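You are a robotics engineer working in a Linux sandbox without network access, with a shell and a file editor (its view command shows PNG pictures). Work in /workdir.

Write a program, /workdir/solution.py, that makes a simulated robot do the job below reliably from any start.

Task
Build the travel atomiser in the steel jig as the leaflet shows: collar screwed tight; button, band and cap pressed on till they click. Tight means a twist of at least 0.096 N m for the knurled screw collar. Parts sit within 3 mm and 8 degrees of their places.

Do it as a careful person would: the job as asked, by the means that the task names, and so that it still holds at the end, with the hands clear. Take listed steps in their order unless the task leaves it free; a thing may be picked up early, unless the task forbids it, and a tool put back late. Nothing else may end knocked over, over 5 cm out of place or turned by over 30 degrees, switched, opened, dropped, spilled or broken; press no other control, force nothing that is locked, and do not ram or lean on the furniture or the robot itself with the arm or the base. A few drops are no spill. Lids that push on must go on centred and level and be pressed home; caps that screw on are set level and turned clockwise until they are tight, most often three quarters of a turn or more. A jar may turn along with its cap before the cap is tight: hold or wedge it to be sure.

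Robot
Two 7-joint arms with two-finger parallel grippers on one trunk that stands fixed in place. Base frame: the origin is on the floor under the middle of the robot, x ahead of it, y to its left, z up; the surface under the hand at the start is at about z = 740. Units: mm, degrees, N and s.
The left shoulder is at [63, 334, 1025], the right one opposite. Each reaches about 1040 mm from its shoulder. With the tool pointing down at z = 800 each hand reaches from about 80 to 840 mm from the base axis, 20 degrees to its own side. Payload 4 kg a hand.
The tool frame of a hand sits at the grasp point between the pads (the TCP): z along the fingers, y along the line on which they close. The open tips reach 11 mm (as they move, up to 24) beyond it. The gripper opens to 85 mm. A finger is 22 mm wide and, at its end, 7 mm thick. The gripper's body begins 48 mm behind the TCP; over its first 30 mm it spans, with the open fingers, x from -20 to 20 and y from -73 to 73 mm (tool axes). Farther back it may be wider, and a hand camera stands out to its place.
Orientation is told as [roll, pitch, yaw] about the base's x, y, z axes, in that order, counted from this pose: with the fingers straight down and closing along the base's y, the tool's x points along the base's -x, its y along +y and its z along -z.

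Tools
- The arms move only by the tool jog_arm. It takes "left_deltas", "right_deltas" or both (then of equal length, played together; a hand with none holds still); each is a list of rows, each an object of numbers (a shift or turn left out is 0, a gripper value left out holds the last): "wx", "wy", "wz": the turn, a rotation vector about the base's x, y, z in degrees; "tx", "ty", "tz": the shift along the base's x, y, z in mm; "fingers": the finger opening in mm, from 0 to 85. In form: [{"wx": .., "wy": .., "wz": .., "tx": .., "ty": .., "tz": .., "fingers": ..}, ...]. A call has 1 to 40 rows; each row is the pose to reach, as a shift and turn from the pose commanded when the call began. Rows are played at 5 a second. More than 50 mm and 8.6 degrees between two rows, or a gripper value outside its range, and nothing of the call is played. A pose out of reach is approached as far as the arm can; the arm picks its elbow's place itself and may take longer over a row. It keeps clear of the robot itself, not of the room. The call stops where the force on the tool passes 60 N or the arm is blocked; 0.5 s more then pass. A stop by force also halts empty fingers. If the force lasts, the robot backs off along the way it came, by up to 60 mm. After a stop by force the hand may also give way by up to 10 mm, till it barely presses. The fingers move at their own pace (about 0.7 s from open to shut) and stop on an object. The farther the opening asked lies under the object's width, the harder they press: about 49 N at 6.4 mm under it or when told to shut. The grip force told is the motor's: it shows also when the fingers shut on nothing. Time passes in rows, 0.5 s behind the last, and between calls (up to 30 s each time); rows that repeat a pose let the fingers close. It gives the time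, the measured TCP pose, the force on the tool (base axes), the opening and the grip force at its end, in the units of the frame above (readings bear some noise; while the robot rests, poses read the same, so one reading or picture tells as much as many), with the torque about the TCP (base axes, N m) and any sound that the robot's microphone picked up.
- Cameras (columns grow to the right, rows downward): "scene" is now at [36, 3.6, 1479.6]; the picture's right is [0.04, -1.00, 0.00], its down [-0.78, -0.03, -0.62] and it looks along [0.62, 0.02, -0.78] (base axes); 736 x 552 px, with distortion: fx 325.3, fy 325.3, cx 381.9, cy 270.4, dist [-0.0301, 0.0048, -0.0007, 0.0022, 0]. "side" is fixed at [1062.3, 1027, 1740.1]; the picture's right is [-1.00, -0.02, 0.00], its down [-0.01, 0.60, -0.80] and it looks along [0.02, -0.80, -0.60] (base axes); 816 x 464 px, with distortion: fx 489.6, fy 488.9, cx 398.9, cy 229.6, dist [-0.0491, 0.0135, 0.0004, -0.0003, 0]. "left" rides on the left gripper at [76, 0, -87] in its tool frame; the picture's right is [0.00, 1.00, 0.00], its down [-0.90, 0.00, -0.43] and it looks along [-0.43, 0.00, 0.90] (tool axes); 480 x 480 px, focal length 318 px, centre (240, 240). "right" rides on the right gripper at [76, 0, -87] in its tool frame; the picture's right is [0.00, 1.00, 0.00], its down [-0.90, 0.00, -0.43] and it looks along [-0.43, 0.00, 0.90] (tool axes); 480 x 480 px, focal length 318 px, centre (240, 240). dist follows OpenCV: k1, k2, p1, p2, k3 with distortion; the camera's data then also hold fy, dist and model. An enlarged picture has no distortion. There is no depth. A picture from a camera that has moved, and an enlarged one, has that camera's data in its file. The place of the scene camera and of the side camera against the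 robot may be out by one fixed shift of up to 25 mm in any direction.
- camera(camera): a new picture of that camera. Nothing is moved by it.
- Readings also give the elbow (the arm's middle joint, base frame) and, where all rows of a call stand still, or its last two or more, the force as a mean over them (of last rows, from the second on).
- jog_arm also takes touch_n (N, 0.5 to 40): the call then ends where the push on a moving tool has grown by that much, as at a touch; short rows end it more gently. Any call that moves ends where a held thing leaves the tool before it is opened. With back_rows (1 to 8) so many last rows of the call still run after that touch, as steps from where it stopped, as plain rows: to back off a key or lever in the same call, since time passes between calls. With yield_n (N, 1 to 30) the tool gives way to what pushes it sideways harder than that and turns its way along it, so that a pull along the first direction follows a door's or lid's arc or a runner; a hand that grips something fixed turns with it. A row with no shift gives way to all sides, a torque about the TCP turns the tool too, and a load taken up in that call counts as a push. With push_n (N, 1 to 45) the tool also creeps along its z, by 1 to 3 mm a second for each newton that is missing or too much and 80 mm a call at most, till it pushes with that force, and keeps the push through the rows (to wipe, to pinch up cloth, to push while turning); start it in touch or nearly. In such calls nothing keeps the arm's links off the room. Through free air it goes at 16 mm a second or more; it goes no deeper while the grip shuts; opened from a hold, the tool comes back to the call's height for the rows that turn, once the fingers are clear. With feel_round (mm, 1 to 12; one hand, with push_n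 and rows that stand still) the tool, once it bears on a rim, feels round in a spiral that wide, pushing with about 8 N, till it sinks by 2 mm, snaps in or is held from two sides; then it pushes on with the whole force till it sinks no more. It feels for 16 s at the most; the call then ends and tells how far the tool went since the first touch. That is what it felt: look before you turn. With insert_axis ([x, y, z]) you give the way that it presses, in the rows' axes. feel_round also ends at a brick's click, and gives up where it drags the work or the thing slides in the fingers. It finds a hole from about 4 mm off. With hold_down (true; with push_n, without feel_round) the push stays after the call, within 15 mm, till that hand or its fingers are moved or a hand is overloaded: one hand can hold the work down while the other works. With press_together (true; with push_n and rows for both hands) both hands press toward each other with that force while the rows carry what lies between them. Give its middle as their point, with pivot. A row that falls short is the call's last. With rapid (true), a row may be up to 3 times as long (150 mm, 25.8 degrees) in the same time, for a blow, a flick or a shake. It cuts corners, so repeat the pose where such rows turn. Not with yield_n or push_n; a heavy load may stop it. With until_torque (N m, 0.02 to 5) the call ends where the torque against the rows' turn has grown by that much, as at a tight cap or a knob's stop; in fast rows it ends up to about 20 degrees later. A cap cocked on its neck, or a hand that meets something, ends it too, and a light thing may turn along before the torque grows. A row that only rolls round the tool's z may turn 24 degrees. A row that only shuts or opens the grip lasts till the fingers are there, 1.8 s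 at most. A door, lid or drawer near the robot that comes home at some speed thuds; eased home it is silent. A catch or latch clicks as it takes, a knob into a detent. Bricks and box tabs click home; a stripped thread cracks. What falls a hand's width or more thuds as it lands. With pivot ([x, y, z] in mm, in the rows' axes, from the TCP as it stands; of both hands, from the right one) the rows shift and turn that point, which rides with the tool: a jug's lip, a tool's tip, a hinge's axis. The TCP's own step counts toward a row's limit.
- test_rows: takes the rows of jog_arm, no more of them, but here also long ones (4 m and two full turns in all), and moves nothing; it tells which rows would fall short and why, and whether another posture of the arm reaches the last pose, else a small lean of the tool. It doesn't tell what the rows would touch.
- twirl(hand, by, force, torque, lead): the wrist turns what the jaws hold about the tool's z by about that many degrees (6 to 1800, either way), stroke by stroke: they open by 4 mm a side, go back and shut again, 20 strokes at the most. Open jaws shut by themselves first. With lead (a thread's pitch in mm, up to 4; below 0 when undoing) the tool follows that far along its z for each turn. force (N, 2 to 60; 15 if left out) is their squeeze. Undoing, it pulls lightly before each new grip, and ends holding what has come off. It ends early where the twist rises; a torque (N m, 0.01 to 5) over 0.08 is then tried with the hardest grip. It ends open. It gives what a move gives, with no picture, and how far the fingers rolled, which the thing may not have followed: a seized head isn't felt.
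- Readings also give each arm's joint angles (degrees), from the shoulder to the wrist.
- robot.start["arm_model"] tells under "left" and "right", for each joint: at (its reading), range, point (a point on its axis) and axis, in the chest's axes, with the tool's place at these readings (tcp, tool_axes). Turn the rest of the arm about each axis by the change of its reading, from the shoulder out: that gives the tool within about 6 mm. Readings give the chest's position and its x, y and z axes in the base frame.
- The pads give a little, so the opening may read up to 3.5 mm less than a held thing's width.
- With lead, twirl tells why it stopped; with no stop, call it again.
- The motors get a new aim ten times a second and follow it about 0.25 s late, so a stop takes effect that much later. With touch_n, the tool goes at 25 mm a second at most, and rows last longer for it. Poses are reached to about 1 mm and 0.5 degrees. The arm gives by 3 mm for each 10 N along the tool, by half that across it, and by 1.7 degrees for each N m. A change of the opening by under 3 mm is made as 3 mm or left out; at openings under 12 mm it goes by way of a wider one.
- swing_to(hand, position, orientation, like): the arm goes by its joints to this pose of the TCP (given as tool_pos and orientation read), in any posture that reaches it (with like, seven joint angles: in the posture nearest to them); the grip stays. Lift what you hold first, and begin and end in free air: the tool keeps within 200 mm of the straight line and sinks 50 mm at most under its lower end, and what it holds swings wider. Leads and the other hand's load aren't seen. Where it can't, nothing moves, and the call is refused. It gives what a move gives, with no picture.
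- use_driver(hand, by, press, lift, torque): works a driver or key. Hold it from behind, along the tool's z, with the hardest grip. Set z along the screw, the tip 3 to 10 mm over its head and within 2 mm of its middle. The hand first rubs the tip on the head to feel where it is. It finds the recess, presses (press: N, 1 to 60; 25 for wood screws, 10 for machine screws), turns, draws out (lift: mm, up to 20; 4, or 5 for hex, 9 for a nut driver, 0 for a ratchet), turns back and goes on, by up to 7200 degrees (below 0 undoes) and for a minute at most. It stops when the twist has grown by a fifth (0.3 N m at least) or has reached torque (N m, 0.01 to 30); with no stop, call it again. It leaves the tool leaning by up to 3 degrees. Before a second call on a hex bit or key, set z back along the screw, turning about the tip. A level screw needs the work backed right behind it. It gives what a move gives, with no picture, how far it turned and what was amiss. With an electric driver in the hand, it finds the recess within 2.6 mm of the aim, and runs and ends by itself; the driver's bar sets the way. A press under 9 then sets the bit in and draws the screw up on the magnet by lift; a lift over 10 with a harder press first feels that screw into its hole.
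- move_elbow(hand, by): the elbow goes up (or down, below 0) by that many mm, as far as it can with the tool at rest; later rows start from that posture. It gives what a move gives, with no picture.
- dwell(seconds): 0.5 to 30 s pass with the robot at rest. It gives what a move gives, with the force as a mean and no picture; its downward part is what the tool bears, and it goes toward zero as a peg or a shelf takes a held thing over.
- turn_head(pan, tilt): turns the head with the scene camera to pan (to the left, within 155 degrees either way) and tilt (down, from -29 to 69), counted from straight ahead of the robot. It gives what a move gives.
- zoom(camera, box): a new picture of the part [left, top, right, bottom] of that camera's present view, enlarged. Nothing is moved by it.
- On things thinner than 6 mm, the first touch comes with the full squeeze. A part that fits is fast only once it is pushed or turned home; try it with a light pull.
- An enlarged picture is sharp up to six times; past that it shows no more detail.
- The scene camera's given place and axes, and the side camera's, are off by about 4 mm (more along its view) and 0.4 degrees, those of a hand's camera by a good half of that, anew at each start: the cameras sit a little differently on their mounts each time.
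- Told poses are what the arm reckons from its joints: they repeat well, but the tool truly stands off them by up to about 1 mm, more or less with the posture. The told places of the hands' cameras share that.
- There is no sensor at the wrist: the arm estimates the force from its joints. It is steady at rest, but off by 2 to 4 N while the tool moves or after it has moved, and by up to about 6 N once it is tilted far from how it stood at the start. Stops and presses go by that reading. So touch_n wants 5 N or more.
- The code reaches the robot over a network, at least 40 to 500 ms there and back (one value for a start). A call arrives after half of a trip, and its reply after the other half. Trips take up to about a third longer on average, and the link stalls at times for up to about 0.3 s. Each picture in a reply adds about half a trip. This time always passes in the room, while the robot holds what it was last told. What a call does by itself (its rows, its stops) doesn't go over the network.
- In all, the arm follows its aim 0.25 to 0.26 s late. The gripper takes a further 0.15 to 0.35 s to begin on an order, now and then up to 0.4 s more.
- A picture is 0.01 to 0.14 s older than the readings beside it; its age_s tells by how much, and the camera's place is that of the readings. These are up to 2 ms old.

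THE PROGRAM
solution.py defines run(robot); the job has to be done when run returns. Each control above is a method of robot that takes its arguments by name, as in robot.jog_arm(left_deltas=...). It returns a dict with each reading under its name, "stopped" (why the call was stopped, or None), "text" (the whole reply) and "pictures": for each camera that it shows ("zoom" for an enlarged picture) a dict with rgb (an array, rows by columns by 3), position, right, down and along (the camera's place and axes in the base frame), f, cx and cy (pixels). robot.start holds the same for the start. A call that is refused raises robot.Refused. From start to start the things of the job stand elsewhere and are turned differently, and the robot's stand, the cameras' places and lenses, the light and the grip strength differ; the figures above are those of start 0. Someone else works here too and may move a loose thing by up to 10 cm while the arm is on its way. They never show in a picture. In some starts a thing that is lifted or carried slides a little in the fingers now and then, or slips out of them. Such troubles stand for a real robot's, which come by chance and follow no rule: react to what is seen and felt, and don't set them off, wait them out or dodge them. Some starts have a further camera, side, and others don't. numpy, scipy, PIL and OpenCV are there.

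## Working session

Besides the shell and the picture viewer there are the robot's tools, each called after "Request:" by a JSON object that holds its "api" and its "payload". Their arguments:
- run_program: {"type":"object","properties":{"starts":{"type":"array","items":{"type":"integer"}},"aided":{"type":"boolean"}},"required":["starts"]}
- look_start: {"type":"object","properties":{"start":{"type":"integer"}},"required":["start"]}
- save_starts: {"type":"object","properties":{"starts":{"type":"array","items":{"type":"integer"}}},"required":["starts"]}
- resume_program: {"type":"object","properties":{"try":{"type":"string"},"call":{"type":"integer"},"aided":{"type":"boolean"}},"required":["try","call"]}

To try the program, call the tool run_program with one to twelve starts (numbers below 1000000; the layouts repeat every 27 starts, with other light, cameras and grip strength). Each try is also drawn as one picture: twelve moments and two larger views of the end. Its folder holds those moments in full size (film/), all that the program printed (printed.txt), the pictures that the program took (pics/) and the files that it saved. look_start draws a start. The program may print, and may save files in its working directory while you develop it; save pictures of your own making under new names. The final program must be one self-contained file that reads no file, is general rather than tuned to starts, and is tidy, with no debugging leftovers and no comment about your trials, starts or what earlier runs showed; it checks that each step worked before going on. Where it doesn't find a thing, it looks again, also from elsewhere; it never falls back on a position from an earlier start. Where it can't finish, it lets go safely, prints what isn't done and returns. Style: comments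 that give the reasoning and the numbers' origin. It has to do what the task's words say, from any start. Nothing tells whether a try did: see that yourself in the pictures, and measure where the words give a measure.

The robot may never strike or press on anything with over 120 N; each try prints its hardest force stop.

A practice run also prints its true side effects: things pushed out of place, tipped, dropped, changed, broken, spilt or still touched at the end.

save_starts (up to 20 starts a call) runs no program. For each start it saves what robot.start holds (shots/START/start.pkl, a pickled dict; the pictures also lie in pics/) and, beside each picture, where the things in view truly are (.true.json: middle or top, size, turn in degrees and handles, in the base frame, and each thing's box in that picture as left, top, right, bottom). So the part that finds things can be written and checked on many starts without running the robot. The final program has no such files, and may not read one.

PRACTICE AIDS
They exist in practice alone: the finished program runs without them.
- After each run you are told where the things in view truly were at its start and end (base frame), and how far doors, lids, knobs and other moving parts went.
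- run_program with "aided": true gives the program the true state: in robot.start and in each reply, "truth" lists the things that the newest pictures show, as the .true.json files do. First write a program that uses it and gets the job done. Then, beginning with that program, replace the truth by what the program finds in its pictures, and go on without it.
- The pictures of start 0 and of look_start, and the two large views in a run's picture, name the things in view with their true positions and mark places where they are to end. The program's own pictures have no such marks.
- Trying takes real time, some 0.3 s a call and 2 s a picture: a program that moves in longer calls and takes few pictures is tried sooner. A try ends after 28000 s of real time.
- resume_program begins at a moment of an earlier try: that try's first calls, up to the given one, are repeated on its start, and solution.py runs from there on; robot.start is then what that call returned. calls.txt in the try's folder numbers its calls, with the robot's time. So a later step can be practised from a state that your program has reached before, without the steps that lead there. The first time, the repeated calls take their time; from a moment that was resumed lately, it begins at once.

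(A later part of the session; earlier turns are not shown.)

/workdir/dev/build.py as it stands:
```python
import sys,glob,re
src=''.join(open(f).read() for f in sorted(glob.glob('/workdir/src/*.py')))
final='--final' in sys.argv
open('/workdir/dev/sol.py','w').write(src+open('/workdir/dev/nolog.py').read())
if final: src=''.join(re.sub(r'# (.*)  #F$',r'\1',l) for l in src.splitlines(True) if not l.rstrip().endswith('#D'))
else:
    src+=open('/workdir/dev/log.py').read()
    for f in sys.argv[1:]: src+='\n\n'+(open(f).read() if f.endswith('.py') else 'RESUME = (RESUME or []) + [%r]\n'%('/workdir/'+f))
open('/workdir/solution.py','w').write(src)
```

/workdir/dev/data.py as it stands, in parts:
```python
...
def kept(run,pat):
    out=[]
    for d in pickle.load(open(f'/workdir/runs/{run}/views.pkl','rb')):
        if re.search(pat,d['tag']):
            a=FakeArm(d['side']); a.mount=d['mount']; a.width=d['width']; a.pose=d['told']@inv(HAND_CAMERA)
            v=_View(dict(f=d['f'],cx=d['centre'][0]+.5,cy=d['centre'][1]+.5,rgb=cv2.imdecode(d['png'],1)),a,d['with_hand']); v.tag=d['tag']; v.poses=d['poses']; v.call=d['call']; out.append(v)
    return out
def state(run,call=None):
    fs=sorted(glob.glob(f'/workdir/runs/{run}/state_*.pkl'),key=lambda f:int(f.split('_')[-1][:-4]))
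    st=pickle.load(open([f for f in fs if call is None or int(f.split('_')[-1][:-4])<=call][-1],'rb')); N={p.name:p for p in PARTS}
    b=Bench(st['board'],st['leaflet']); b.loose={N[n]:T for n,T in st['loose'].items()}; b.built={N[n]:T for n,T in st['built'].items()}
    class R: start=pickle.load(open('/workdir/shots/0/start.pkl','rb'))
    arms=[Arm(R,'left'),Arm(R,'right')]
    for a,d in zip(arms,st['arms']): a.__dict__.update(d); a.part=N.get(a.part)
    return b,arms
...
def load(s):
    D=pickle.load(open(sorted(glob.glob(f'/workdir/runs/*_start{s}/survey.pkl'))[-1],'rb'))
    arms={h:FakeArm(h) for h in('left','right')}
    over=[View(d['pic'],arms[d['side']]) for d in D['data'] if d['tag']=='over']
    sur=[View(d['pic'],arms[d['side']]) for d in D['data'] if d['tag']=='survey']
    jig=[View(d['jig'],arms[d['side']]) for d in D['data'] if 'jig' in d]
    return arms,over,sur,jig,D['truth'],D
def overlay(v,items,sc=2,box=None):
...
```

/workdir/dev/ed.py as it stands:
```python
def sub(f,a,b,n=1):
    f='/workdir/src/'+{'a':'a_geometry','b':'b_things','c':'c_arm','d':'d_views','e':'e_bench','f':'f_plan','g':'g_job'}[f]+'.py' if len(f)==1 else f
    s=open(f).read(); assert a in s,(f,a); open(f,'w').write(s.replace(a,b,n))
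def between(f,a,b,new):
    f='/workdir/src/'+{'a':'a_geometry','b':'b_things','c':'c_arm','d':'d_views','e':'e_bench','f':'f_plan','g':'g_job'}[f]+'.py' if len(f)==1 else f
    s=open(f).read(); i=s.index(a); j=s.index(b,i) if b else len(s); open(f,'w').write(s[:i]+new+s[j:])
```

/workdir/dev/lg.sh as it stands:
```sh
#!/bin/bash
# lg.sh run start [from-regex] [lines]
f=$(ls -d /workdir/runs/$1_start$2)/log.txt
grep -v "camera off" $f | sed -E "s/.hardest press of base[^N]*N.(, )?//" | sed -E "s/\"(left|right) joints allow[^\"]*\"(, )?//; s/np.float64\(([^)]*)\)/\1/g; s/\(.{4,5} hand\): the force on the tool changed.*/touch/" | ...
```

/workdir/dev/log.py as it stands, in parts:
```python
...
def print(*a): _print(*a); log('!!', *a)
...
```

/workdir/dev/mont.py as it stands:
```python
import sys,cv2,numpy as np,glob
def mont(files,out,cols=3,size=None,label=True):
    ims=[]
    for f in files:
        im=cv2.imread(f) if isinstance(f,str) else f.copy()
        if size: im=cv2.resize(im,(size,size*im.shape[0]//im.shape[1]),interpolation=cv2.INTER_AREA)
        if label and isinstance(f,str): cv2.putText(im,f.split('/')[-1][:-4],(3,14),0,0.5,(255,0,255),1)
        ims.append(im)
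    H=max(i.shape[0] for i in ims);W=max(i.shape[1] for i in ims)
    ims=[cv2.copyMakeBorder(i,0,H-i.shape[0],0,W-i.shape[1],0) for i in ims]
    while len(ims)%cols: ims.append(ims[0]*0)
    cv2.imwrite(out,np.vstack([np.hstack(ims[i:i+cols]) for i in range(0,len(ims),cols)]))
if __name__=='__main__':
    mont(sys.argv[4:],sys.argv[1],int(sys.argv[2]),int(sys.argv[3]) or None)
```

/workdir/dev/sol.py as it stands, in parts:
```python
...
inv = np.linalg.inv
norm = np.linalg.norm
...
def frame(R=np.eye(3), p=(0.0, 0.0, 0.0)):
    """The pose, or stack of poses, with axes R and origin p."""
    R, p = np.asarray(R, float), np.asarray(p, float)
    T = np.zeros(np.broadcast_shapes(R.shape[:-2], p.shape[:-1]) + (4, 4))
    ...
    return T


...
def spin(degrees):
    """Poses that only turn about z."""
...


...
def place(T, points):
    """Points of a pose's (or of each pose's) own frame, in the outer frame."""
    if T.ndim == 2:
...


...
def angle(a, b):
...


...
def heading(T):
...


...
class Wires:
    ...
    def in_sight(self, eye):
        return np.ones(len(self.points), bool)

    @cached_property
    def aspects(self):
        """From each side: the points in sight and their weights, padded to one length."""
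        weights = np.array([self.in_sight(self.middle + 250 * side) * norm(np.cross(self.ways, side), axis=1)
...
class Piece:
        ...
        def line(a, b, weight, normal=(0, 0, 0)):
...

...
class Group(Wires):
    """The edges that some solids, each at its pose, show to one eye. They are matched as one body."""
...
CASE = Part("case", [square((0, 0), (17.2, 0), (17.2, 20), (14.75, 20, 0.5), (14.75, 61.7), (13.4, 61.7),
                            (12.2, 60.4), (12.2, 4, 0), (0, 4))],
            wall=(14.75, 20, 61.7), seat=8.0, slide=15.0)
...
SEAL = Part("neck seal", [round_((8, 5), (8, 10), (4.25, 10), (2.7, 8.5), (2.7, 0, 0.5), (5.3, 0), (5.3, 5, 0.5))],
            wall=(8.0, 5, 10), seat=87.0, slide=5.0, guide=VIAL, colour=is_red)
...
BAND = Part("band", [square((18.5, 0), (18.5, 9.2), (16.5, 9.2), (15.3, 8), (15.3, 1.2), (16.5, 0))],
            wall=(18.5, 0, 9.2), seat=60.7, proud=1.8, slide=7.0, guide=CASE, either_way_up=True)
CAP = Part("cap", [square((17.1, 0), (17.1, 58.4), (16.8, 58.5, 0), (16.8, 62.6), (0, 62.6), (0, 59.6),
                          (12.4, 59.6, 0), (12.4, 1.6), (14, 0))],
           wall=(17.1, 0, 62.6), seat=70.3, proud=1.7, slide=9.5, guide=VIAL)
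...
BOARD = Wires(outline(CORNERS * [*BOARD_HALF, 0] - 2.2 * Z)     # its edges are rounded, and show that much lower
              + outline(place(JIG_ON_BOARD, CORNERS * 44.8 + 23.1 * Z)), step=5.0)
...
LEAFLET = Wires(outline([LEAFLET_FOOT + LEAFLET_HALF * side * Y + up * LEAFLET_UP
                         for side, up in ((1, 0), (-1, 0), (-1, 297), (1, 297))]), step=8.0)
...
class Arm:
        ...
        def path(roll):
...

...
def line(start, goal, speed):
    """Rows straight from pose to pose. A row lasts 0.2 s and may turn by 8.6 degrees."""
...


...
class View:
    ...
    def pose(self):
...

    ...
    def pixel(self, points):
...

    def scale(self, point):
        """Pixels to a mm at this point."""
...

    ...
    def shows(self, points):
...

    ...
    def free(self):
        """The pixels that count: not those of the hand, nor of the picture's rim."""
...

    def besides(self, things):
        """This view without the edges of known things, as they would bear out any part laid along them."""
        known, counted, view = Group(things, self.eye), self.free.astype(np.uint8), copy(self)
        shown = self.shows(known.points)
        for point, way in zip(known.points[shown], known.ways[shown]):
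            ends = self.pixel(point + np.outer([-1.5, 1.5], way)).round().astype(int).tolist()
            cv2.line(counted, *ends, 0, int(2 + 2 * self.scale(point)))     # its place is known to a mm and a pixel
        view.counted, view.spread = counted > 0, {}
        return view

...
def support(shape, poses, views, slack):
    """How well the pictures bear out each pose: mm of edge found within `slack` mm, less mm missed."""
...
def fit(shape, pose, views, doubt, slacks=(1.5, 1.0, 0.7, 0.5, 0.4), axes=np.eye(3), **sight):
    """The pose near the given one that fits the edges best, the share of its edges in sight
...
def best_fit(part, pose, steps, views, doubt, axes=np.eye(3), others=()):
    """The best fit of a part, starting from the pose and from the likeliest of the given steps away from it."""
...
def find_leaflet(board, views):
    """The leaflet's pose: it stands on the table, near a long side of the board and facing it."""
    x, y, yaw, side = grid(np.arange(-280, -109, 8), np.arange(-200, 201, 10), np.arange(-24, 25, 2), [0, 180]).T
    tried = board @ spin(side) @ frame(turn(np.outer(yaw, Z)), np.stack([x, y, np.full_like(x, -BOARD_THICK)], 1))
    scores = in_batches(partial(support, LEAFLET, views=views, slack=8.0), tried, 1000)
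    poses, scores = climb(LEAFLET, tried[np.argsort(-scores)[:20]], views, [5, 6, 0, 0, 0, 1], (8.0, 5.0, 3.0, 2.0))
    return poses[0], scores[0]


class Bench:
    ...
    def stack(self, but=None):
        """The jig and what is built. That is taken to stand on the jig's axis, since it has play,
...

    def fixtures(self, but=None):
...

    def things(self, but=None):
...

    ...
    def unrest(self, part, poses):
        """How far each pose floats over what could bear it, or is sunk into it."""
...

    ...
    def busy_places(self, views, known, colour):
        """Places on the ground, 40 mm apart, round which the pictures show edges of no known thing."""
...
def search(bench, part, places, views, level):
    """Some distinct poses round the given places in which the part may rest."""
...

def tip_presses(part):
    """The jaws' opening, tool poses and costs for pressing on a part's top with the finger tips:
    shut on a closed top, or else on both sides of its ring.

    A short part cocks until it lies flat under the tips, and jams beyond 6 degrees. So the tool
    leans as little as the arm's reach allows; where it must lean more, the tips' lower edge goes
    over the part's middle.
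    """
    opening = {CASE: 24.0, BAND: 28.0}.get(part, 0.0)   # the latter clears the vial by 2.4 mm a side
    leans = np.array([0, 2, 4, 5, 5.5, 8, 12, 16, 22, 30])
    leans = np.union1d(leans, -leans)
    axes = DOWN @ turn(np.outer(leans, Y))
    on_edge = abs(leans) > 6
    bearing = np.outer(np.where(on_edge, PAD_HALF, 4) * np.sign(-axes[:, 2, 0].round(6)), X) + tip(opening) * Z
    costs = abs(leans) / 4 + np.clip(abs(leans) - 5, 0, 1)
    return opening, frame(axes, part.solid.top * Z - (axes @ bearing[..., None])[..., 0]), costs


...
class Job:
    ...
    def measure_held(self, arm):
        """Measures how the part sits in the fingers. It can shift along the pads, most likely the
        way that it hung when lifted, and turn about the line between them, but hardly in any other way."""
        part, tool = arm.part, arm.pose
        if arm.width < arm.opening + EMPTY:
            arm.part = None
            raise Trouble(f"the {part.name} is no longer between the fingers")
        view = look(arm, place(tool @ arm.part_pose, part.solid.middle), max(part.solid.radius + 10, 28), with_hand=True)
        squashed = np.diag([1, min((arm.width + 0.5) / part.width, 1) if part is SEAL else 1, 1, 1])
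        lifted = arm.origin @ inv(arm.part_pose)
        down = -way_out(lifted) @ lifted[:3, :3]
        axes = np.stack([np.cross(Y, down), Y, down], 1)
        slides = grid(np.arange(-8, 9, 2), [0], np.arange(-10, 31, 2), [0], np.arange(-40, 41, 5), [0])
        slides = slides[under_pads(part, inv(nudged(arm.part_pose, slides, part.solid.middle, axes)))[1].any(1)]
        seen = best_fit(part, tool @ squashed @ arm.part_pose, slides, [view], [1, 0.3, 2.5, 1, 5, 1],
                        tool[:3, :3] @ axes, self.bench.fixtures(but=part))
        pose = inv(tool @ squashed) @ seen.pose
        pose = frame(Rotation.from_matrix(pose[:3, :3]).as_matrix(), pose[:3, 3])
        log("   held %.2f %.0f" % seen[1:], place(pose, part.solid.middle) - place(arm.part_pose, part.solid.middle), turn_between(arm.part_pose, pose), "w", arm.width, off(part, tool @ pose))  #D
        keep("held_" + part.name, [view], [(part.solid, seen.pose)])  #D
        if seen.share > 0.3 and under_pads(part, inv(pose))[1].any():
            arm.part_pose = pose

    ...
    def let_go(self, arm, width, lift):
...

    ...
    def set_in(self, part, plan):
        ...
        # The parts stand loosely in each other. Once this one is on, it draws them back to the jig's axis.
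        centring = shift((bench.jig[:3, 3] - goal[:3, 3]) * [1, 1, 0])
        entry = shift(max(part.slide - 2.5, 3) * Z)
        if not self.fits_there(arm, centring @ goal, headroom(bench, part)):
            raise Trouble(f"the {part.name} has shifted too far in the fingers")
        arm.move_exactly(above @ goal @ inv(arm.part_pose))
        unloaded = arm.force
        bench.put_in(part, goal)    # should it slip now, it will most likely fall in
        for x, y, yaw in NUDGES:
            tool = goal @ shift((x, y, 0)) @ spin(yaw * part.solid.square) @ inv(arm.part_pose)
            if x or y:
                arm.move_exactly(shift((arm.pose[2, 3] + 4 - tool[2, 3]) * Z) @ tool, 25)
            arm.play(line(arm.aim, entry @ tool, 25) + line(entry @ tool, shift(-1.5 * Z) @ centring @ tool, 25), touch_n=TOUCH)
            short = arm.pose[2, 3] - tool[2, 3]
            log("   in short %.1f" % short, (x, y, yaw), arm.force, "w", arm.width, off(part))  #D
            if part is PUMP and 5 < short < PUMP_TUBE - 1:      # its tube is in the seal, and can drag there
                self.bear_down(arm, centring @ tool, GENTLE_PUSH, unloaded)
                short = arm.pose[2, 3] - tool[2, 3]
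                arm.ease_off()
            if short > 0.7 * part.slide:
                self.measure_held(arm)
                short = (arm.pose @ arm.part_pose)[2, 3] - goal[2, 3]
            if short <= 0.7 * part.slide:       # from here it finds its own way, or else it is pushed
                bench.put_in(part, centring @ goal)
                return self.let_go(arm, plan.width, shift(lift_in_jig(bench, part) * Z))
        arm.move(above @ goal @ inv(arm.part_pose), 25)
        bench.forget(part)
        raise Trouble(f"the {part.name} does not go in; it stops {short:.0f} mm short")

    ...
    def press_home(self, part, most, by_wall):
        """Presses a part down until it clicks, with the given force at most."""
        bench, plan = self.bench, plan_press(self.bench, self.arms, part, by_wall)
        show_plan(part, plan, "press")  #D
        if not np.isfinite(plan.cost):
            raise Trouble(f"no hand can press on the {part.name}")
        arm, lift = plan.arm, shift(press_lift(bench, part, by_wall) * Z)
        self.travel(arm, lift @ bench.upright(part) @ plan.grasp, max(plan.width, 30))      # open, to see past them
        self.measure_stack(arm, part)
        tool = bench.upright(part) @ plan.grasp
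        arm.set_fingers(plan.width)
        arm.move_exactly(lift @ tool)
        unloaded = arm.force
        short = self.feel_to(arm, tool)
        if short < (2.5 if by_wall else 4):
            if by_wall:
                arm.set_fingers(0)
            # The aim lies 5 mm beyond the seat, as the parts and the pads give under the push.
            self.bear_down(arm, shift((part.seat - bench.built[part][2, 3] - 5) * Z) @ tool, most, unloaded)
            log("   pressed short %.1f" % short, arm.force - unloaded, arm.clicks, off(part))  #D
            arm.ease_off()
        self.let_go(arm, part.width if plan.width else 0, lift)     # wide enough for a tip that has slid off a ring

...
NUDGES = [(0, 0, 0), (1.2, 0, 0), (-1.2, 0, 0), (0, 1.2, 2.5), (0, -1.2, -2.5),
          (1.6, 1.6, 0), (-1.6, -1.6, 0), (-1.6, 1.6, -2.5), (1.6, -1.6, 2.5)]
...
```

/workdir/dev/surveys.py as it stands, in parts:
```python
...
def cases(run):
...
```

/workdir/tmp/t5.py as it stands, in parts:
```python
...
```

```bash
cd /workdir && for d in runs/04[014]_start*; do [ -f $d/log.txt ] && awk -v n=$(basename $d) '/^==/{s=($2=="neck")} s&&/plan jig/{for(i=1;i<=NF;i++) if($i=="pitch") p=$(i+1)} s&&/held [01]/{printf "\n%s p%s %s", n,p,$0} s&&/in short/{printf " | in %s", $3} s&&/examine.* IN /{sub(/.* IN /,""); printf " IN %s",$0}' $d/log.txt; done | tr -s ' ' | cut -c1-190; dev/lg.sh 044 24 . 3 900 | tail -1 | tr '|' '\n' | grep "case\|MISS"; dev/lg.sh 044 24 "== neck seal 1 call 361" 16 170
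```

```text
040_start10 p4 held 0.98 94 [ 0. -0.2 0.8] [ 0.6 1.3 -0.3] w 11.6 ERR [ 0.2 0.1 -0.3] tilt 1 | in 0.3 IN [ 0.4 -0.1 -0. ] -4.7
040_start17 p8 held 0.96 93 [0. 0. 0.2] [0.1 3.6 0.7] w 11.6 ERR [-0.9 0.2 0.1] tilt 3 | in 1.2 IN [-0.2 -0.5 1.4] 6.1
040_start18 p0 held 0.90 92 [-0.1 -0. 0.6] [-0. -0.2 0. ] w 12.0 ERR [-0.4 -0.4 -0.4] tilt 1 | in -0.4 IN [-0.7 -0.2 0.2] -2.0
040_start7 p8 held 0.00 92 [0. 0. 0.] [ 0. -0. -0.] w 12.1 ERR [ 14.2 -36.8 85.5] tilt 0
040_start7 p4 held 0.97 95 [0.1 0. 0.5] [0. 1.2 0. ] w 11.7 ERR [ 0.1 -1.1 0.3] tilt 3 | in 0.8 IN [ 1. -0.7 1.3] 1.0
041_start13 p4 held 0.99 94 [ 0.4 -0. 0.3] [ 0.3 -0.3 -1.9] w 11.5 ERR [ 0.3 -0.4 0.1] tilt 0 | in 0.7 IN [0.4 0. 0.5] 4.3
041_start14 p8 held 0.97 93 [ 0.4 -0. 0.9] [ 0. -0.3 -0. ] w 11.7 ERR [-0.3 -0.5 0.1] tilt 1 | in 0.9 IN [0.1 0.1 1.2] 4.3
041_start15 p12 held 0.98 96 [-0.2 -0.1 1.1] [-0. 0.8 -0. ] w 12.3 ERR [ 0.7 -0.1 0. ] tilt 1 | in 0.2 IN [0.3 0.3 0.3] 5.2
041_start16 p8 held 0.96 93 [0.2 0. 1.3] [-0. -0.3 -0. ] w 11.9 ERR [-0.3 -0.3 -1. ] tilt 3 | in 0.1 IN [0.7 0.3 0.3] -6.6
041_start19 p8 held 0.94 93 [ 1.3 -0.3 0.4] [0.5 3.7 0.8] w 12.5 ERR [ 1.1 -0.9 0.2] tilt 2 | in 0.8 IN [ 0.2 -0.4 0.6] 4.6
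041_start20 p4 held 0.98 89 [-0.5 0. 0. ] [ 0.4 -0.1 -0. ] w 12.1 ERR [-0.2 0.3 0.2] tilt 0 | in 0.3 IN [ 0.7 0. -0.1] 2.4
041_start4 p8 held 0.94 90 [0.2 0. 1.5] [0. 0.8 0. ] w 11.5 ERR [ 0. 0.1 -0. ] tilt 2 | in -0.6 IN [0.7 0. 0.6] -1.3
041_start5 p4 held 0.96 90 [0.2 0. 0. ] [-0. -0.6 -0. ] w 11.1 ERR [0.1 0.4 0. ] tilt 0 | in 2.7 IN [0.4 0.3 2.6] -3.0 IN [1.3 0.4 1.2] -2.9
041_start6 p8 held 0.96 93 [-0.5 -0. 1.1] [-0.6 -0.1 -0.2] w 12.0 ERR [-0.1 -0.5 -0.4] tilt 0 | in 0.1 IN [1.2 0.6 0.8] 6.3
041_start9 p16 held 0.96 88 [ 1.1 -0. 1.1] [0.4 3.2 0.8] w 11.5 ERR [-0.2 0.8 2.1] tilt 4
041_start9 p16 held 0.98 93 [-0.2 0.1 0.3] [-0.5 -0.1 0.7] w 11.5 ERR [0.2 1.4 1.8] tilt 1
041_start9 p22 held 0.99 90 [1.2 0.6 0.3] [-0.4 -1.8 0.2] w 12.0 ERR [0.8 1.1 2.1] tilt 1 | in 2.3 IN [ 0.9 -0. 0.3] -0.1
044_start13 p40 held 0.96 90 [-1. 0.2 1.9] [-1.1 0.4 0.1] w 12.0 ERR [ 0.1 -0.5 -1.1] tilt 2 | in 2.4
044_start13 p8 held 0.90 89 [-0.3 -0. 0.2] [-0. 0.5 -0. ] w 10.8 ERR [ 0.6 -0.2 -0.7] tilt 0 | in 0.3 IN [ 0.8 -0.8 0.6] 6.8
044_start19 p8 held 0.96 90 [ 0.1 -0.1 -0.3] [ 0. -0. 0.] w 11.5 ERR [ 1.3 -0.3 1. ] tilt 2 | in 1.2 IN [ 0.2 -0.1 0.3] -6.7
044_start21 p8 held 0.97 94 [-0.2 0. 0.9] [0. 2.9 0. ] w 11.7 ERR [-0. -0.4 -0.7] tilt 4 | in 0.9 IN [0.4 0.3 1.2] -6.6
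044_start22 p4 held 0.94 97 [ 0.9 -0.1 1. ] [ 0.5 -0.5 2. ] w 12.1 ERR [-0. 1.1 -0.2] tilt 0 | in 0.8 IN [0.8 0.2 1. ] -1.9
044_start23 p0 held 0.93 89 [-0.3 -0.1 0.4] [-0.6 -0.3 0.2] w 10.8 ERR [ 0.7 -0.9 -0.8] tilt 1 | in -0.4 IN [ 0.6 0.2 -0.3] 2.8
044_start24 p0 held 0.95 95 [-0.6 -0.1 2.5] [ 0. -0.8 -0.9] w 11.6 ERR [-1.4 0.1 -2. ] tilt 1 | in 2.0
044_start24 p0 held 0.95 94 [-0.5 -0. 2.4] [-0.4 4.2 0.5] w 11.6 ERR [-1.9 -0.3 -2. ] tilt 8 | in 1.8
044_start24 p0 held 0.90 93 [-0.1 -0.2 0.9] [ 0.9 1.2 -0.2] w 11.6 ERR [-0.5 0.1 -1.1] tilt 3 | in 3.3
044_start24 p0 held 0.96 93 [ 0.3 -0. 0.8] [-0. -1. -0.] w 11.2 ERR [-0.3 0.8 0.2] tilt 1 | in 0.3 IN [0.5 0.2 0.7] 4.2
044_start25 p8 held 0.98 97 [ 0.1 -0. 1. ] [-0.1 -0.6 0. ] w 12.5 ERR [ 0.3 -0.6 -0.8] tilt 2 | in -0.8 IN [ 0. 0.2 -0.6] 0.1
044_start26 p4 held 0.99 93 [0.3 0. 0.7] [ 0. -0.8 0. ] w 11.9 ERR [-0.1 0.7 0. ] tilt 1 | in 2.6
044_start26 p4 held 0.94 96 [-0.2 -0. 0.5] [0. 0.5 0. ] w 12.5 ERR [-0.6 0.3 0.1] tilt 1 | in 3.2
044_start26 p8 held 0.95 94 [-0.3 0. 0.5] [0. 0.2 0. ] w 12.5 ERR [ 0. 0.3 -0. ] tilt 0 | in 0.1 IN [0.6 0.6 0.8] -0.3
044_start27 p8 held 0.97 97 [-0. -0.1 1. ] [-0. -0.2 -0. ] w 12.5 ERR [ 0.1 -0.6 -0.6] tilt 1 | in 2.9
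044_start27 p0 held 0.89 92 [-0.2 -0.1 0.2] [-0.1 -0.3 -0. ] w 12.2 ERR [-0.3 -0.5 -0.7] tilt 1 | in 2.9 IN [-0.1 0.9 3.4] -1.4 IN [ 1. 0.5 -0.4] -6.0
044_start5 p4 held 0.96 91 [ 1.4 -0.1 0.3] [0.8 0.5 0. ] w 11.5 ERR [-0.2 0.9 0.5] tilt 1 | in 4.0
044_start5 p4 held 0.97 90 [-0.3 0.1 -0.1] [-0.1 -1.6 -0.5] w 11.5 ERR [1. 0.2 0.1] tilt 3 | in 3.2 IN [-0.2 0.2 1.9] 1.1
== neck seal 1 call 361 t 631 real 1164 cpu 176
 examine 0.97 of [97.] moved [1.6 0.6 4.5] tilt 0.5 ERR [ 0. 0.3 -0.5] tilt 1
 plan jig neck seal 0.5 left w 16 pitch 0 [ 0. 0. 29.6]
 hover 0.97 106 [-0.2 -0.1 -0. ]
 grip short 0.2 w 11.2 [0.3 0.1 0.1]
 jig 0.78 1184 [-0.3 0.2 0.1] -0.1
 case 0.72 409 [ 0.3 -0.2 -0. ] 0.5
 vial 0.76 271 [ 0.1 0. -0. ] -0.7
 held 0.96 93 [ 0.3 -0. 0.8] [-0. -1. -0.] w 11.2 ERR [-0.3 0.8 0.2] tilt 1
 in short 0.3 (0, 0, 0) [-0.3 -0.7 2.6] w 11.2 TRUE [614.0, 10.0] [839.0, 849.0] tilt 0 yaw 179.0
== neck seal 1 call 390 t 679 real 1250 cpu 187
 examine 0.98 of [98.] moved [-0.5 -0.2 0.7] tilt 0.4 ERR [-0.3 -0.3 -0.2] tilt 0 IN [0.5 0.2 0.7] 4.2
== pump 0 call 398 t 689 real 1260 cpu 188
 examine 0.95 of [95. 63.] moved [-0.4 1.4 -0.1] tilt 0.3 ERR [-0.2 -1. 0.2] tilt 0
 plan jig pump 0.5 right w 12 pitch 0 [ 0. 0. 87.2]
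 hover 0.94 122 [-0.3 0.2 0. ]
```

```bash
cd /workdir && export OMP_NUM_THREADS=1 OPENBLAS_NUM_THREADS=1 && grep -m1 "^parts" runs/044_start24/log.txt | tr '|' '\n' | grep "case\|vial\|MISS"; python dev/mont.py tmp/m.png 6 320 runs/044_start24/k00[3-8]_survey.jpg runs/044_start26/k00[3-8]_survey.jpg
```

```text
 case [694. 229. 783.] t1 ERR [-0.3  0.3 -0.2] tilt 0 
 vial [795. 111. 761.] t73 ERR [ 0.2  0.2 -0.8] tilt 74 MISSING []
```

View /workdir/tmp/m.png

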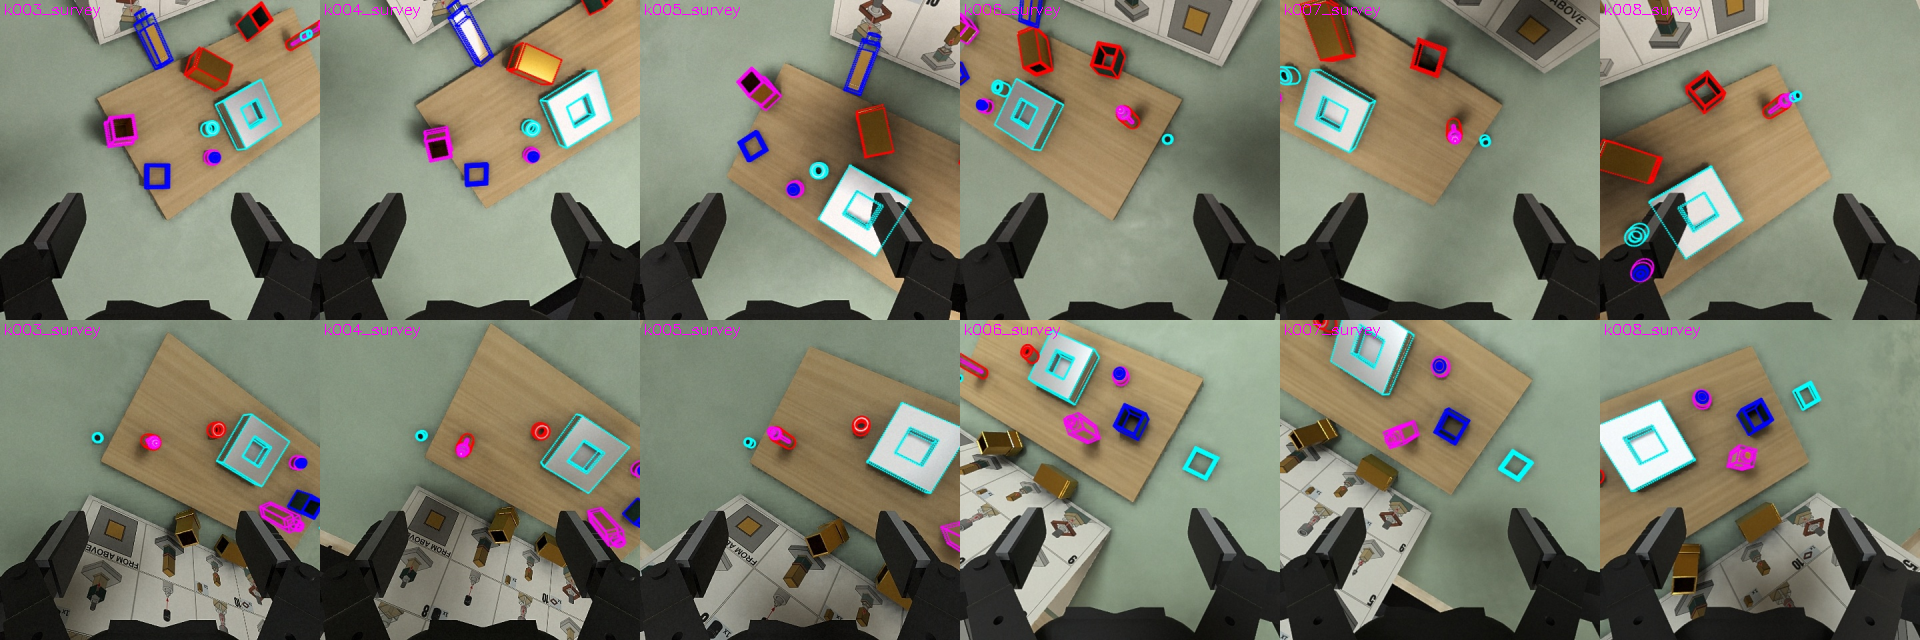

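```bash
cd /workdir && export OMP_NUM_THREADS=1 OPENBLAS_NUM_THREADS=1 && cat > tmp/t13.py <<'E'
import sys; sys.path.insert(0,'/workdir/dev')
from surveys import *
run='044_start26'
C=list(cases(run)); views,b,tr=C[0]; tr=C[1][2]
calls=sorted(int(f.split('_')[-1][:-4]) for f in glob.glob(f'/workdir/runs/{run}/state_*.pkl'))
for c in calls[:4]: print(c,state(run,c)[0].leaflet[:3,3],heading(state(run,c)[0].leaflet))
b0=state(run,calls[0])[0]
V=[v.besides(b.stack()) for v in views]
pl=b.busy_places(V,b0.things(),None); print(pl[:,:2].astype(int).tolist())
for part in (CASE,CAP):
    c=tr[part][0]; print(part.name,tr[part])
    for level in (True,False):
        for T in search(b,part,[np.floor(c/40)*40+20],V,level)[:3]:
            s=fit(part.solid,T,V,[3,3,3,6,6,6],others=b.fixtures()); print('  ',level,place(s.pose,part.solid.middle).round(),angle(s.pose[:3,2],Z).round(),'%.2f %.0f'%s[1:],b.unrest(part,s.pose[None]))
E
python tmp/t13.py; head -3 runs/044_start26/log.txt | cut -c1-200
```

```text
bearings 1544.8068250624156 414.1291628726849 2 [654.1 -60.4 756.1] 0.228113052101119
      elbow sunk 19
board [654.7 -60.2 752. ] -0.029482661438114014 [array([-0.6,  1.9,  0.6]), array([ 0.9,  2.2, -3.9])]Traceback (most recent call last):
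  File "/workdir/tmp/t13.py", line 4, in <module>
    C=list(cases(run)); views,b,tr=C[0]; tr=C[1][2]
                                            ~^^^
IndexError: list index out of range
```

```bash
cd /workdir && export OMP_NUM_THREADS=1 OPENBLAS_NUM_THREADS=1 && sed -i 's/views,b,tr=C\[0\]; tr=C\[1\]\[2\]/views,b,_=C[0]; views=views[:8]; b,_=state(run,0); tr={CASE:(np.array([514,-21,775.]),22),CAP:(np.array([507,-144,757.]),90)}/' tmp/t13.py && python tmp/t13.py
```

```text
Traceback (most recent call last):
  File "/workdir/tmp/t13.py", line 4, in <module>
    C=list(cases(run)); views,b,_=C[0]; views=views[:8]; b,_=state(run,0); tr={CASE:(np.array([514,-21,775.]),22),CAP:(np.array([507,-144,757.]),90)}
                                                             ~~~~~^^^^^^^
  File "/workdir/dev/data.py", line 20, in state
    st=pickle.load(open([f for f in fs if call is None or int(f.split('_')[-1][:-4])<=call][-1],'rb')); N={p.name:p for p in PARTS}
                        ~~~~~~~~~~~~~~~~~~~~~~~~~~~~~~~~~~~~~~~~~~~~~~~~~~~~~~~~~~~~~~~~~~~^^^^
IndexError: list index out of range
```

```bash
cd /workdir && export OMP_NUM_THREADS=1 OPENBLAS_NUM_THREADS=1 && sed -i 's/b,_=state(run,0); //' tmp/t13.py && python tmp/t13.py
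```

```text
44 [544.09 -56.13 740.05] -0.015810633908004156
102 [486.85 -60.29 740.05] 0.218526706178766
111 [486.85 -60.29 740.05] 0.218526706178766
138 [486.85 -60.29 740.05] 0.218526706178766
[[420, -300], [420, -260], [460, -300], [460, -260], [500, -260], [540, -180], [540, 100], [540, 140], [580, -220], [580, -180], [580, -140], [580, 20], [580, 60], [580, 100], [580, 140], [580, 180], [620, -260], [620, -220], [620, -180], [620, -100], [620, -60], [620, -20], [620, 60], [620, 100], [620, 140], [660, -260], [660, -180], [660, -140], [660, -100], [660, -20], [660, 20], [700, -180], [700, -140], [700, -100], [740, -180], [740, -140]]
case (array([514., -21., 775.]), 22)
cap (array([ 507., -144.,  757.]), 90)
```

```bash
cd /workdir && export OMP_NUM_THREADS=1 OPENBLAS_NUM_THREADS=1 && cat > tmp/t14.py <<'E'
import sys; sys.path.insert(0,'/workdir/dev')
from surveys import *
run='044_start26'
views=kept(run,'survey')[:8]; b=state(run,44)[0]; L=state(run,102)[0].leaflet
P=np.array([b.leaflet,L])
for s in (8,5,3,2): print(s,support(LEAFLET,P,views,s),support(LEAFLET,P,views[:2],s))
cv2.imwrite('tmp/a.png',np.hstack([overlay(v,[(LEAFLET,b.leaflet),(LEAFLET,L)],1) for v in (views[0],views[1],views[2],views[5])]))
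for f in sorted(glob.glob('runs/04[014]*/state_*.pkl'),key=lambda f:(f.split('/')[1],int(f.split('_')[-1][:-4]))):
    st=pickle.load(open(f,'rb')); k=(f.split('/')[1],tuple((inv(st['board'])@st['leaflet'])[:2,3].round().astype(int).tolist()))
    if k!=globals().get('last'): print(k[0][4:] if k[0]!=globals().get('last',[0])[0] else '',k[1],end=' ')
    last=k
E
python tmp/t14.py
```

```text
8 [1236.24 1505.87] [443.8  535.59]
5 [1234.78 1394.57] [437.59 495.23]
3 [1228.33 1163.14] [445.38 412.52]
2 [1201.98 1107.28] [445.38 412.52]
start10 (-161, -27)  (-161, -28)  (-161, -26)  (-161, -27)  (-161, -28)  (-161, -27)  (-162, -29)  (-161, -27) start17 (-166, -22)  (-165, -22)  (-168, -23)  (-165, -22)  (-166, -23)  (-165, -23)  (-167, -23)  (-165, -23)  (-166, -23)  (-165, -25)  (-165, -23) start18 (-175, -25)  (-175, -26)  (-174, -25)  (-175, -25)  (-175, -26)  (-173, -26)  (-175, -26)  (-172, -27)  (-171, -26)  (-174, -25)  (-174, -24)  (-175, -25)  (-174, -26)  (-175, -25) start7 (-161, 5)  (-162, 5)  (-161, 5)  (-162, 5)  (-161, 6)  (-161, 4)  (-162, 4)  (-161, 5)  (-162, 4)  (-161, 4) start13 (-157, 62)  (-156, 62)  (-157, 62)  (-157, 61)  (-157, 62)  (-156, 62)  (-157, 61)  (-158, 61)  (-157, 62)  (-157, 63)  (-157, 62) start14 (-168, 0)  (-169, -1)  (-168, 0)  (-169, 0)  (-168, 0)  (-169, -1)  (-169, 0)  (-168, -1)  (-168, 0)  (-168, -1)  (-169, 2)  (-171, 1) start15 (-156, -46)  (-156, -45)  (-156, -46)  (-156, -47)  (-156, -46)  (-156, -43)  (-156, -46)  (-157, -45)  (-157, -46)  (-157, -45)  (-157, -47)  (-157, -46) start16 (-174, -15)  (-174, -14)  (-174, -15)  (-174, -14)  (-173, -15)  (-174, -15)  (-175, -15)  (-174, -15)  (-176, -16)  (-174, -15) start19 (-171, 10)  (-171, 9)  (-170, 10)  (-171, 10)  (-171, 9)  (-170, 8)  (-171, 10)  (-171, 9)  (-173, 10)  (-171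, 10)  (-172, 10) start20 (-159, 53)  (-158, 53)  (-158, 54)  (-159, 53)  (-159, 52)  (-159, 53)  (-160, 52)  (-159, 52) start4 (-178, -48)  (-177, -47)  (-178, -47)  (-177, -47)  (-177, -48)  (-179, -48)  (-178, -48)  (-178, -49)  (-178, -48) start5 (-177, -14)  (-177, -13)  (-178, -14)  (-177, -13)  (-177, -14)  (-179, -14)  (-178, -13)  (-178, -14) start6 (-168, 0)  (-169, 0)  (-168, 0)  (-169, 0)  (-169, 1)  (-169, -2)  (-168, 0)  (-170, 0)  (-169, -1)  (-170, -1)  (-168, 0) start9 (-169, 55)  (-169, 56)  (-169, 55)  (-170, 55)  (-169, 54)  (-169, 55)  (-169, 54)  (-170, 55)  (-170, 52)  (-170, 51)  (-171, 53)  (-171, 51) start13 (-156, 62)  (-156, 63)  (-156, 62)  (-157, 61)  (-156, 62)  (-157, 62) start19 (-171, 10)  (-170, 10)  (-171, 9)  (-170, 9)  (-171, 10)  (-169, 8)  (-171, 8)  (-173, 12)  (-171, 9)  (-171, 6)  (-172, 5)  (-171, 9) start21 (-176, 28)  (-176, 29)  (-175, 29)  (-175, 28)  (-176, 28)  (-176, 27)  (-178, 27)  (-177, 27)  (-176, 27)  (-176, 26)  (-176, 27) start22 (-177, -23)  (-177, -24)  (-177, -23)  (-178, -23)  (-177, -23)  (-178, -24)  (-177, -24)  (-180, -25)  (-179, -24)  (-178, -24)  (-177, -24)  (-177, -25)  (-180, -21)  (-179, -23) start23 (-173, 2)  (-173, 3)  (-174, 3)  (-173, 2)  (-174, 2)  (-174, 3)  (-173, 1)  (-174, 1)  (-173, 1)  (-174, 0)  (-173, 0)  (-173, 1) start24 (-177, 35)  (-177, 36)  (-178, 36)  (-178, 35)  (-178, 33)  (-178, 35)  (-178, 34)  (-178, 35)  (-178, 28)  (-178, 34) start25 (-181, 111)  (-182, 111)  (-181, 111)  (-181, 110)  (-182, 110)  (-181, 111)  (-182, 112)  (-181, 111)  (-182, 110)  (-182, 114)  (-180, 117) start26 (-111, 4)  (-168, -1)  (-168, 0)  (-168, -1)  (-168, 0)  (-168, -2)  (-168, -1)  (-168, -2)  (-168, -1) start27 (-171, 17)  (-170, 18)  (-170, 17)  (-170, 18)  (-170, 17)  (-170, 16)  (-171, 17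)  (-170, 17)  (-170, 16)  (-170, 17)  (-170, 16)  (-170, 17)  (-171, 15)  (-171, 16)  (-172, 17)  (-170, 16) start5 (-177, -14)  (-178, -14)  (-177, -14)  (-177, -13)  (-178, -14)  (-177, -14)  (-177, -13)  (-178, -14)  (-177, -13)  (-179, -14)  (-177, -13)  (-177, -14)  (-178, -19) 
```

View /workdir/tmp/a.png

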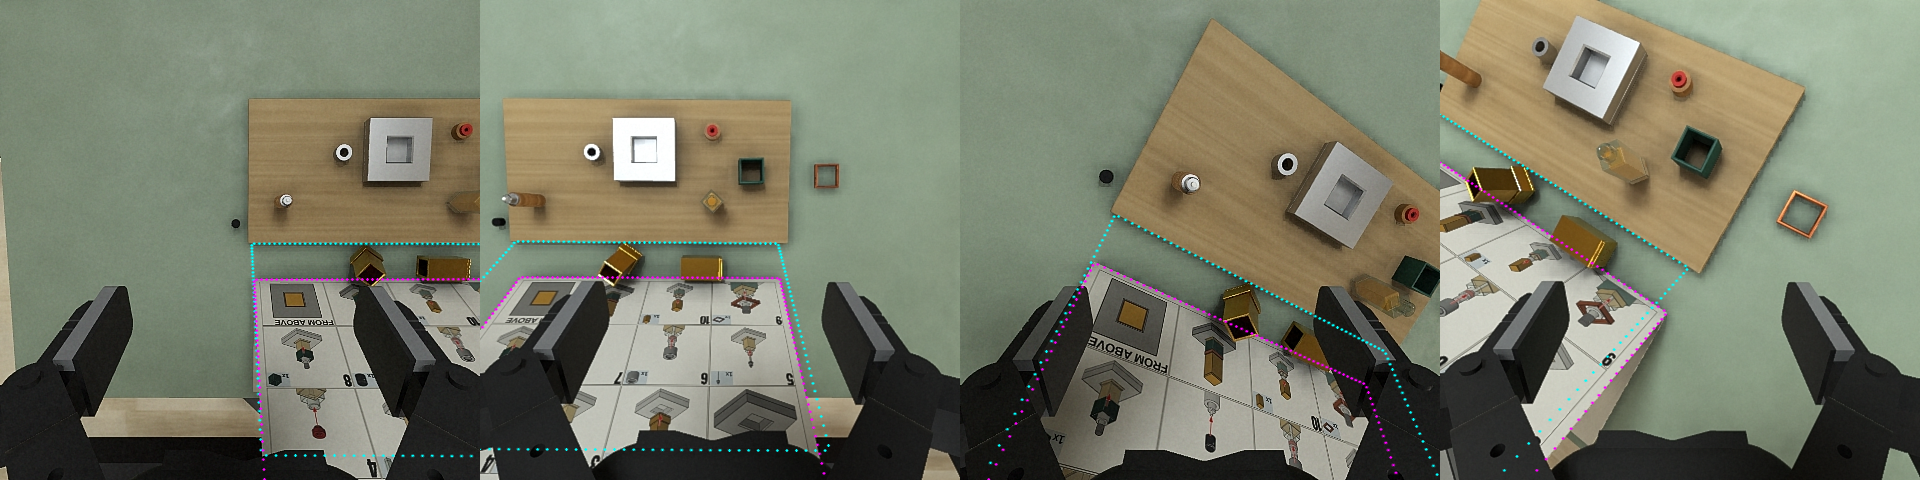

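```bash
cd /workdir && cat > tmp/e5.py <<'E'
import sys; sys.path.insert(0,'/workdir/dev')
from ed import *
sub('a','''        return np.ones(len(self.points), bool)
''','''        return np.ones(len(self.points), bool)

    def hides(self, points, eye):
        return np.zeros(len(points), bool)
''')
between('d','    def besides(self','        view.counted, view.spread','''    def besides(self, things, margin=1.0):
        """This view without the edges of known things, as they would bear out any shape laid along
        them. They are left out with a pixel and `margin` mm to each side."""
        known, counted, view = Group(things, self.eye), self.free.astype(np.uint8), copy(self)
        shown = self.shows(known.points)
        for point, way in zip(known.points[shown], known.ways[shown]):
            ends = self.pixel(point + np.outer([-1.5, 1.5], way)).round().astype(int).tolist()
            cv2.line(counted, *ends, 0, int(2 + 2 * margin * self.scale(point)))
''')
sub('e','''near a long side of the board and facing it."""
''','''near a long side of the board and facing it."""
    views = [view.besides([(BOARD, board)], margin=10) for view in views]
''')
# band pressed on two corners
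between('f','def tip_presses(','    leans = np.array([0, 2','''def tip_presses(part):
    """The jaws' opening, tool poses and costs for pressing on a part's top with the finger tips:
    shut on a closed top, or else on both sides of its ring.

    The band ends flush with the case's rim, which the tips must miss. There is most room for that
    on its corners: they reach from 20.9 to 26.2 mm from the axis.

    A short part cocks until it lies flat under the tips, and jams beyond 6 degrees. So the tool
    leans as little as the arm's reach allows; where it must lean more, the tips' lower edge goes
    over the part's middle.
    """
    opening, yaw = {CASE: (24.0, 0), BAND: (44.0, 45)}.get(part, (0.0, 0))
''')
sub('f','return opening, frame(axes, part.solid.top * Z','return opening, spin(yaw) @ frame(axes, part.solid.top * Z')
sub('g','''        self.let_go(arm, part.width if plan.width else 0, lift)     # wide enough for a tip that has slid off a ring''','''        self.let_go(arm, part.width if by_wall else 1.25 * plan.width, lift)    # a tip may have slid off a ring''')
# seal
sub('g','''        seen = best_fit(part, tool @ squashed @ arm.part_pose, slides, [view], [1, 0.3, 2.5, 1, 5, 1],
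''','''        doubt = [1, 0.3, 0.6 if part is SEAL else 2.5, 1, 5, 1]     # rubber does not creep
        seen = best_fit(part, tool @ squashed @ arm.part_pose, slides, [view], doubt,
''')
sub('g','''        for x, y, yaw in NUDGES:
''','''        for attempt, (x, y, yaw) in enumerate(NUDGES):
''')
sub('g','''            if short <= 0.7 * part.slide:       # from here it finds its own way, or else it is pushed
''','''            # From far enough in, a part finds its own way or can be pushed. The soft seal gives by
            # 2 mm where it catches, so more is asked of it at first.
            if short <= (1.5 + attempt / 4 if part is SEAL else 0.7 * part.slide):
''')
E
python tmp/e5.py; python dev/build.py; export OMP_NUM_THREADS=1 OPENBLAS_NUM_THREADS=1
cat > tmp/t15.py <<'E'
import sys; sys.path.insert(0,'/workdir/dev')
from data import *
for run in sorted(glob.glob('runs/04[14]_*')):
    run=run[5:]; views=kept(run,'survey')[:8]; b=state(run,130)[0]
    o=[]
    for V in (views[:2],views):
        L,s=find_leaflet(b.board,V); o.append('%.0f/%.0f'%(norm(L[:3,3]-b.leaflet[:3,3]),s/len(V)))
    print(run[4:],*o,end=' | ',flush=True)
E
python tmp/t15.py; echo; python tmp/t5.py | grep -o "^[0-9]* [-0-9]*\|ban [^|]*" | tr '\n' ' '
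```

```text
start13 1/349 0/249 | start14 1/336 0/226 | start15 1/366 0/257 | start16 1/335 0/249 | start19 1/346 0/244 | start20 0/337 0/252 | start4 1/300 1/216 | start5 1/291 1/235 | start6 1/312 0/231 | start9 1/293 0/247 | start13 1/354 1/248 | start19 0/347 0/246 | start21 1/344 1/262 | start22 1/328 1/248 | start23 1/272 0/198 | start24 1/245 1/152 | start25 1/284 0/216 | start26 1/240 0/149 | start27 1/363 1/250 | start5 1/304 1/240 | 
615 10 ban 0.2 p0  685 -110 ban 0.2 p0  685 -10 ban 1.6 p4  685 40 ban 1.0 p2  735 -60 ban 3.6 p5  735 90 ban 2.4 p5  735 0 ban 5.3 p16  785 0 ban 7.3 p22  
```

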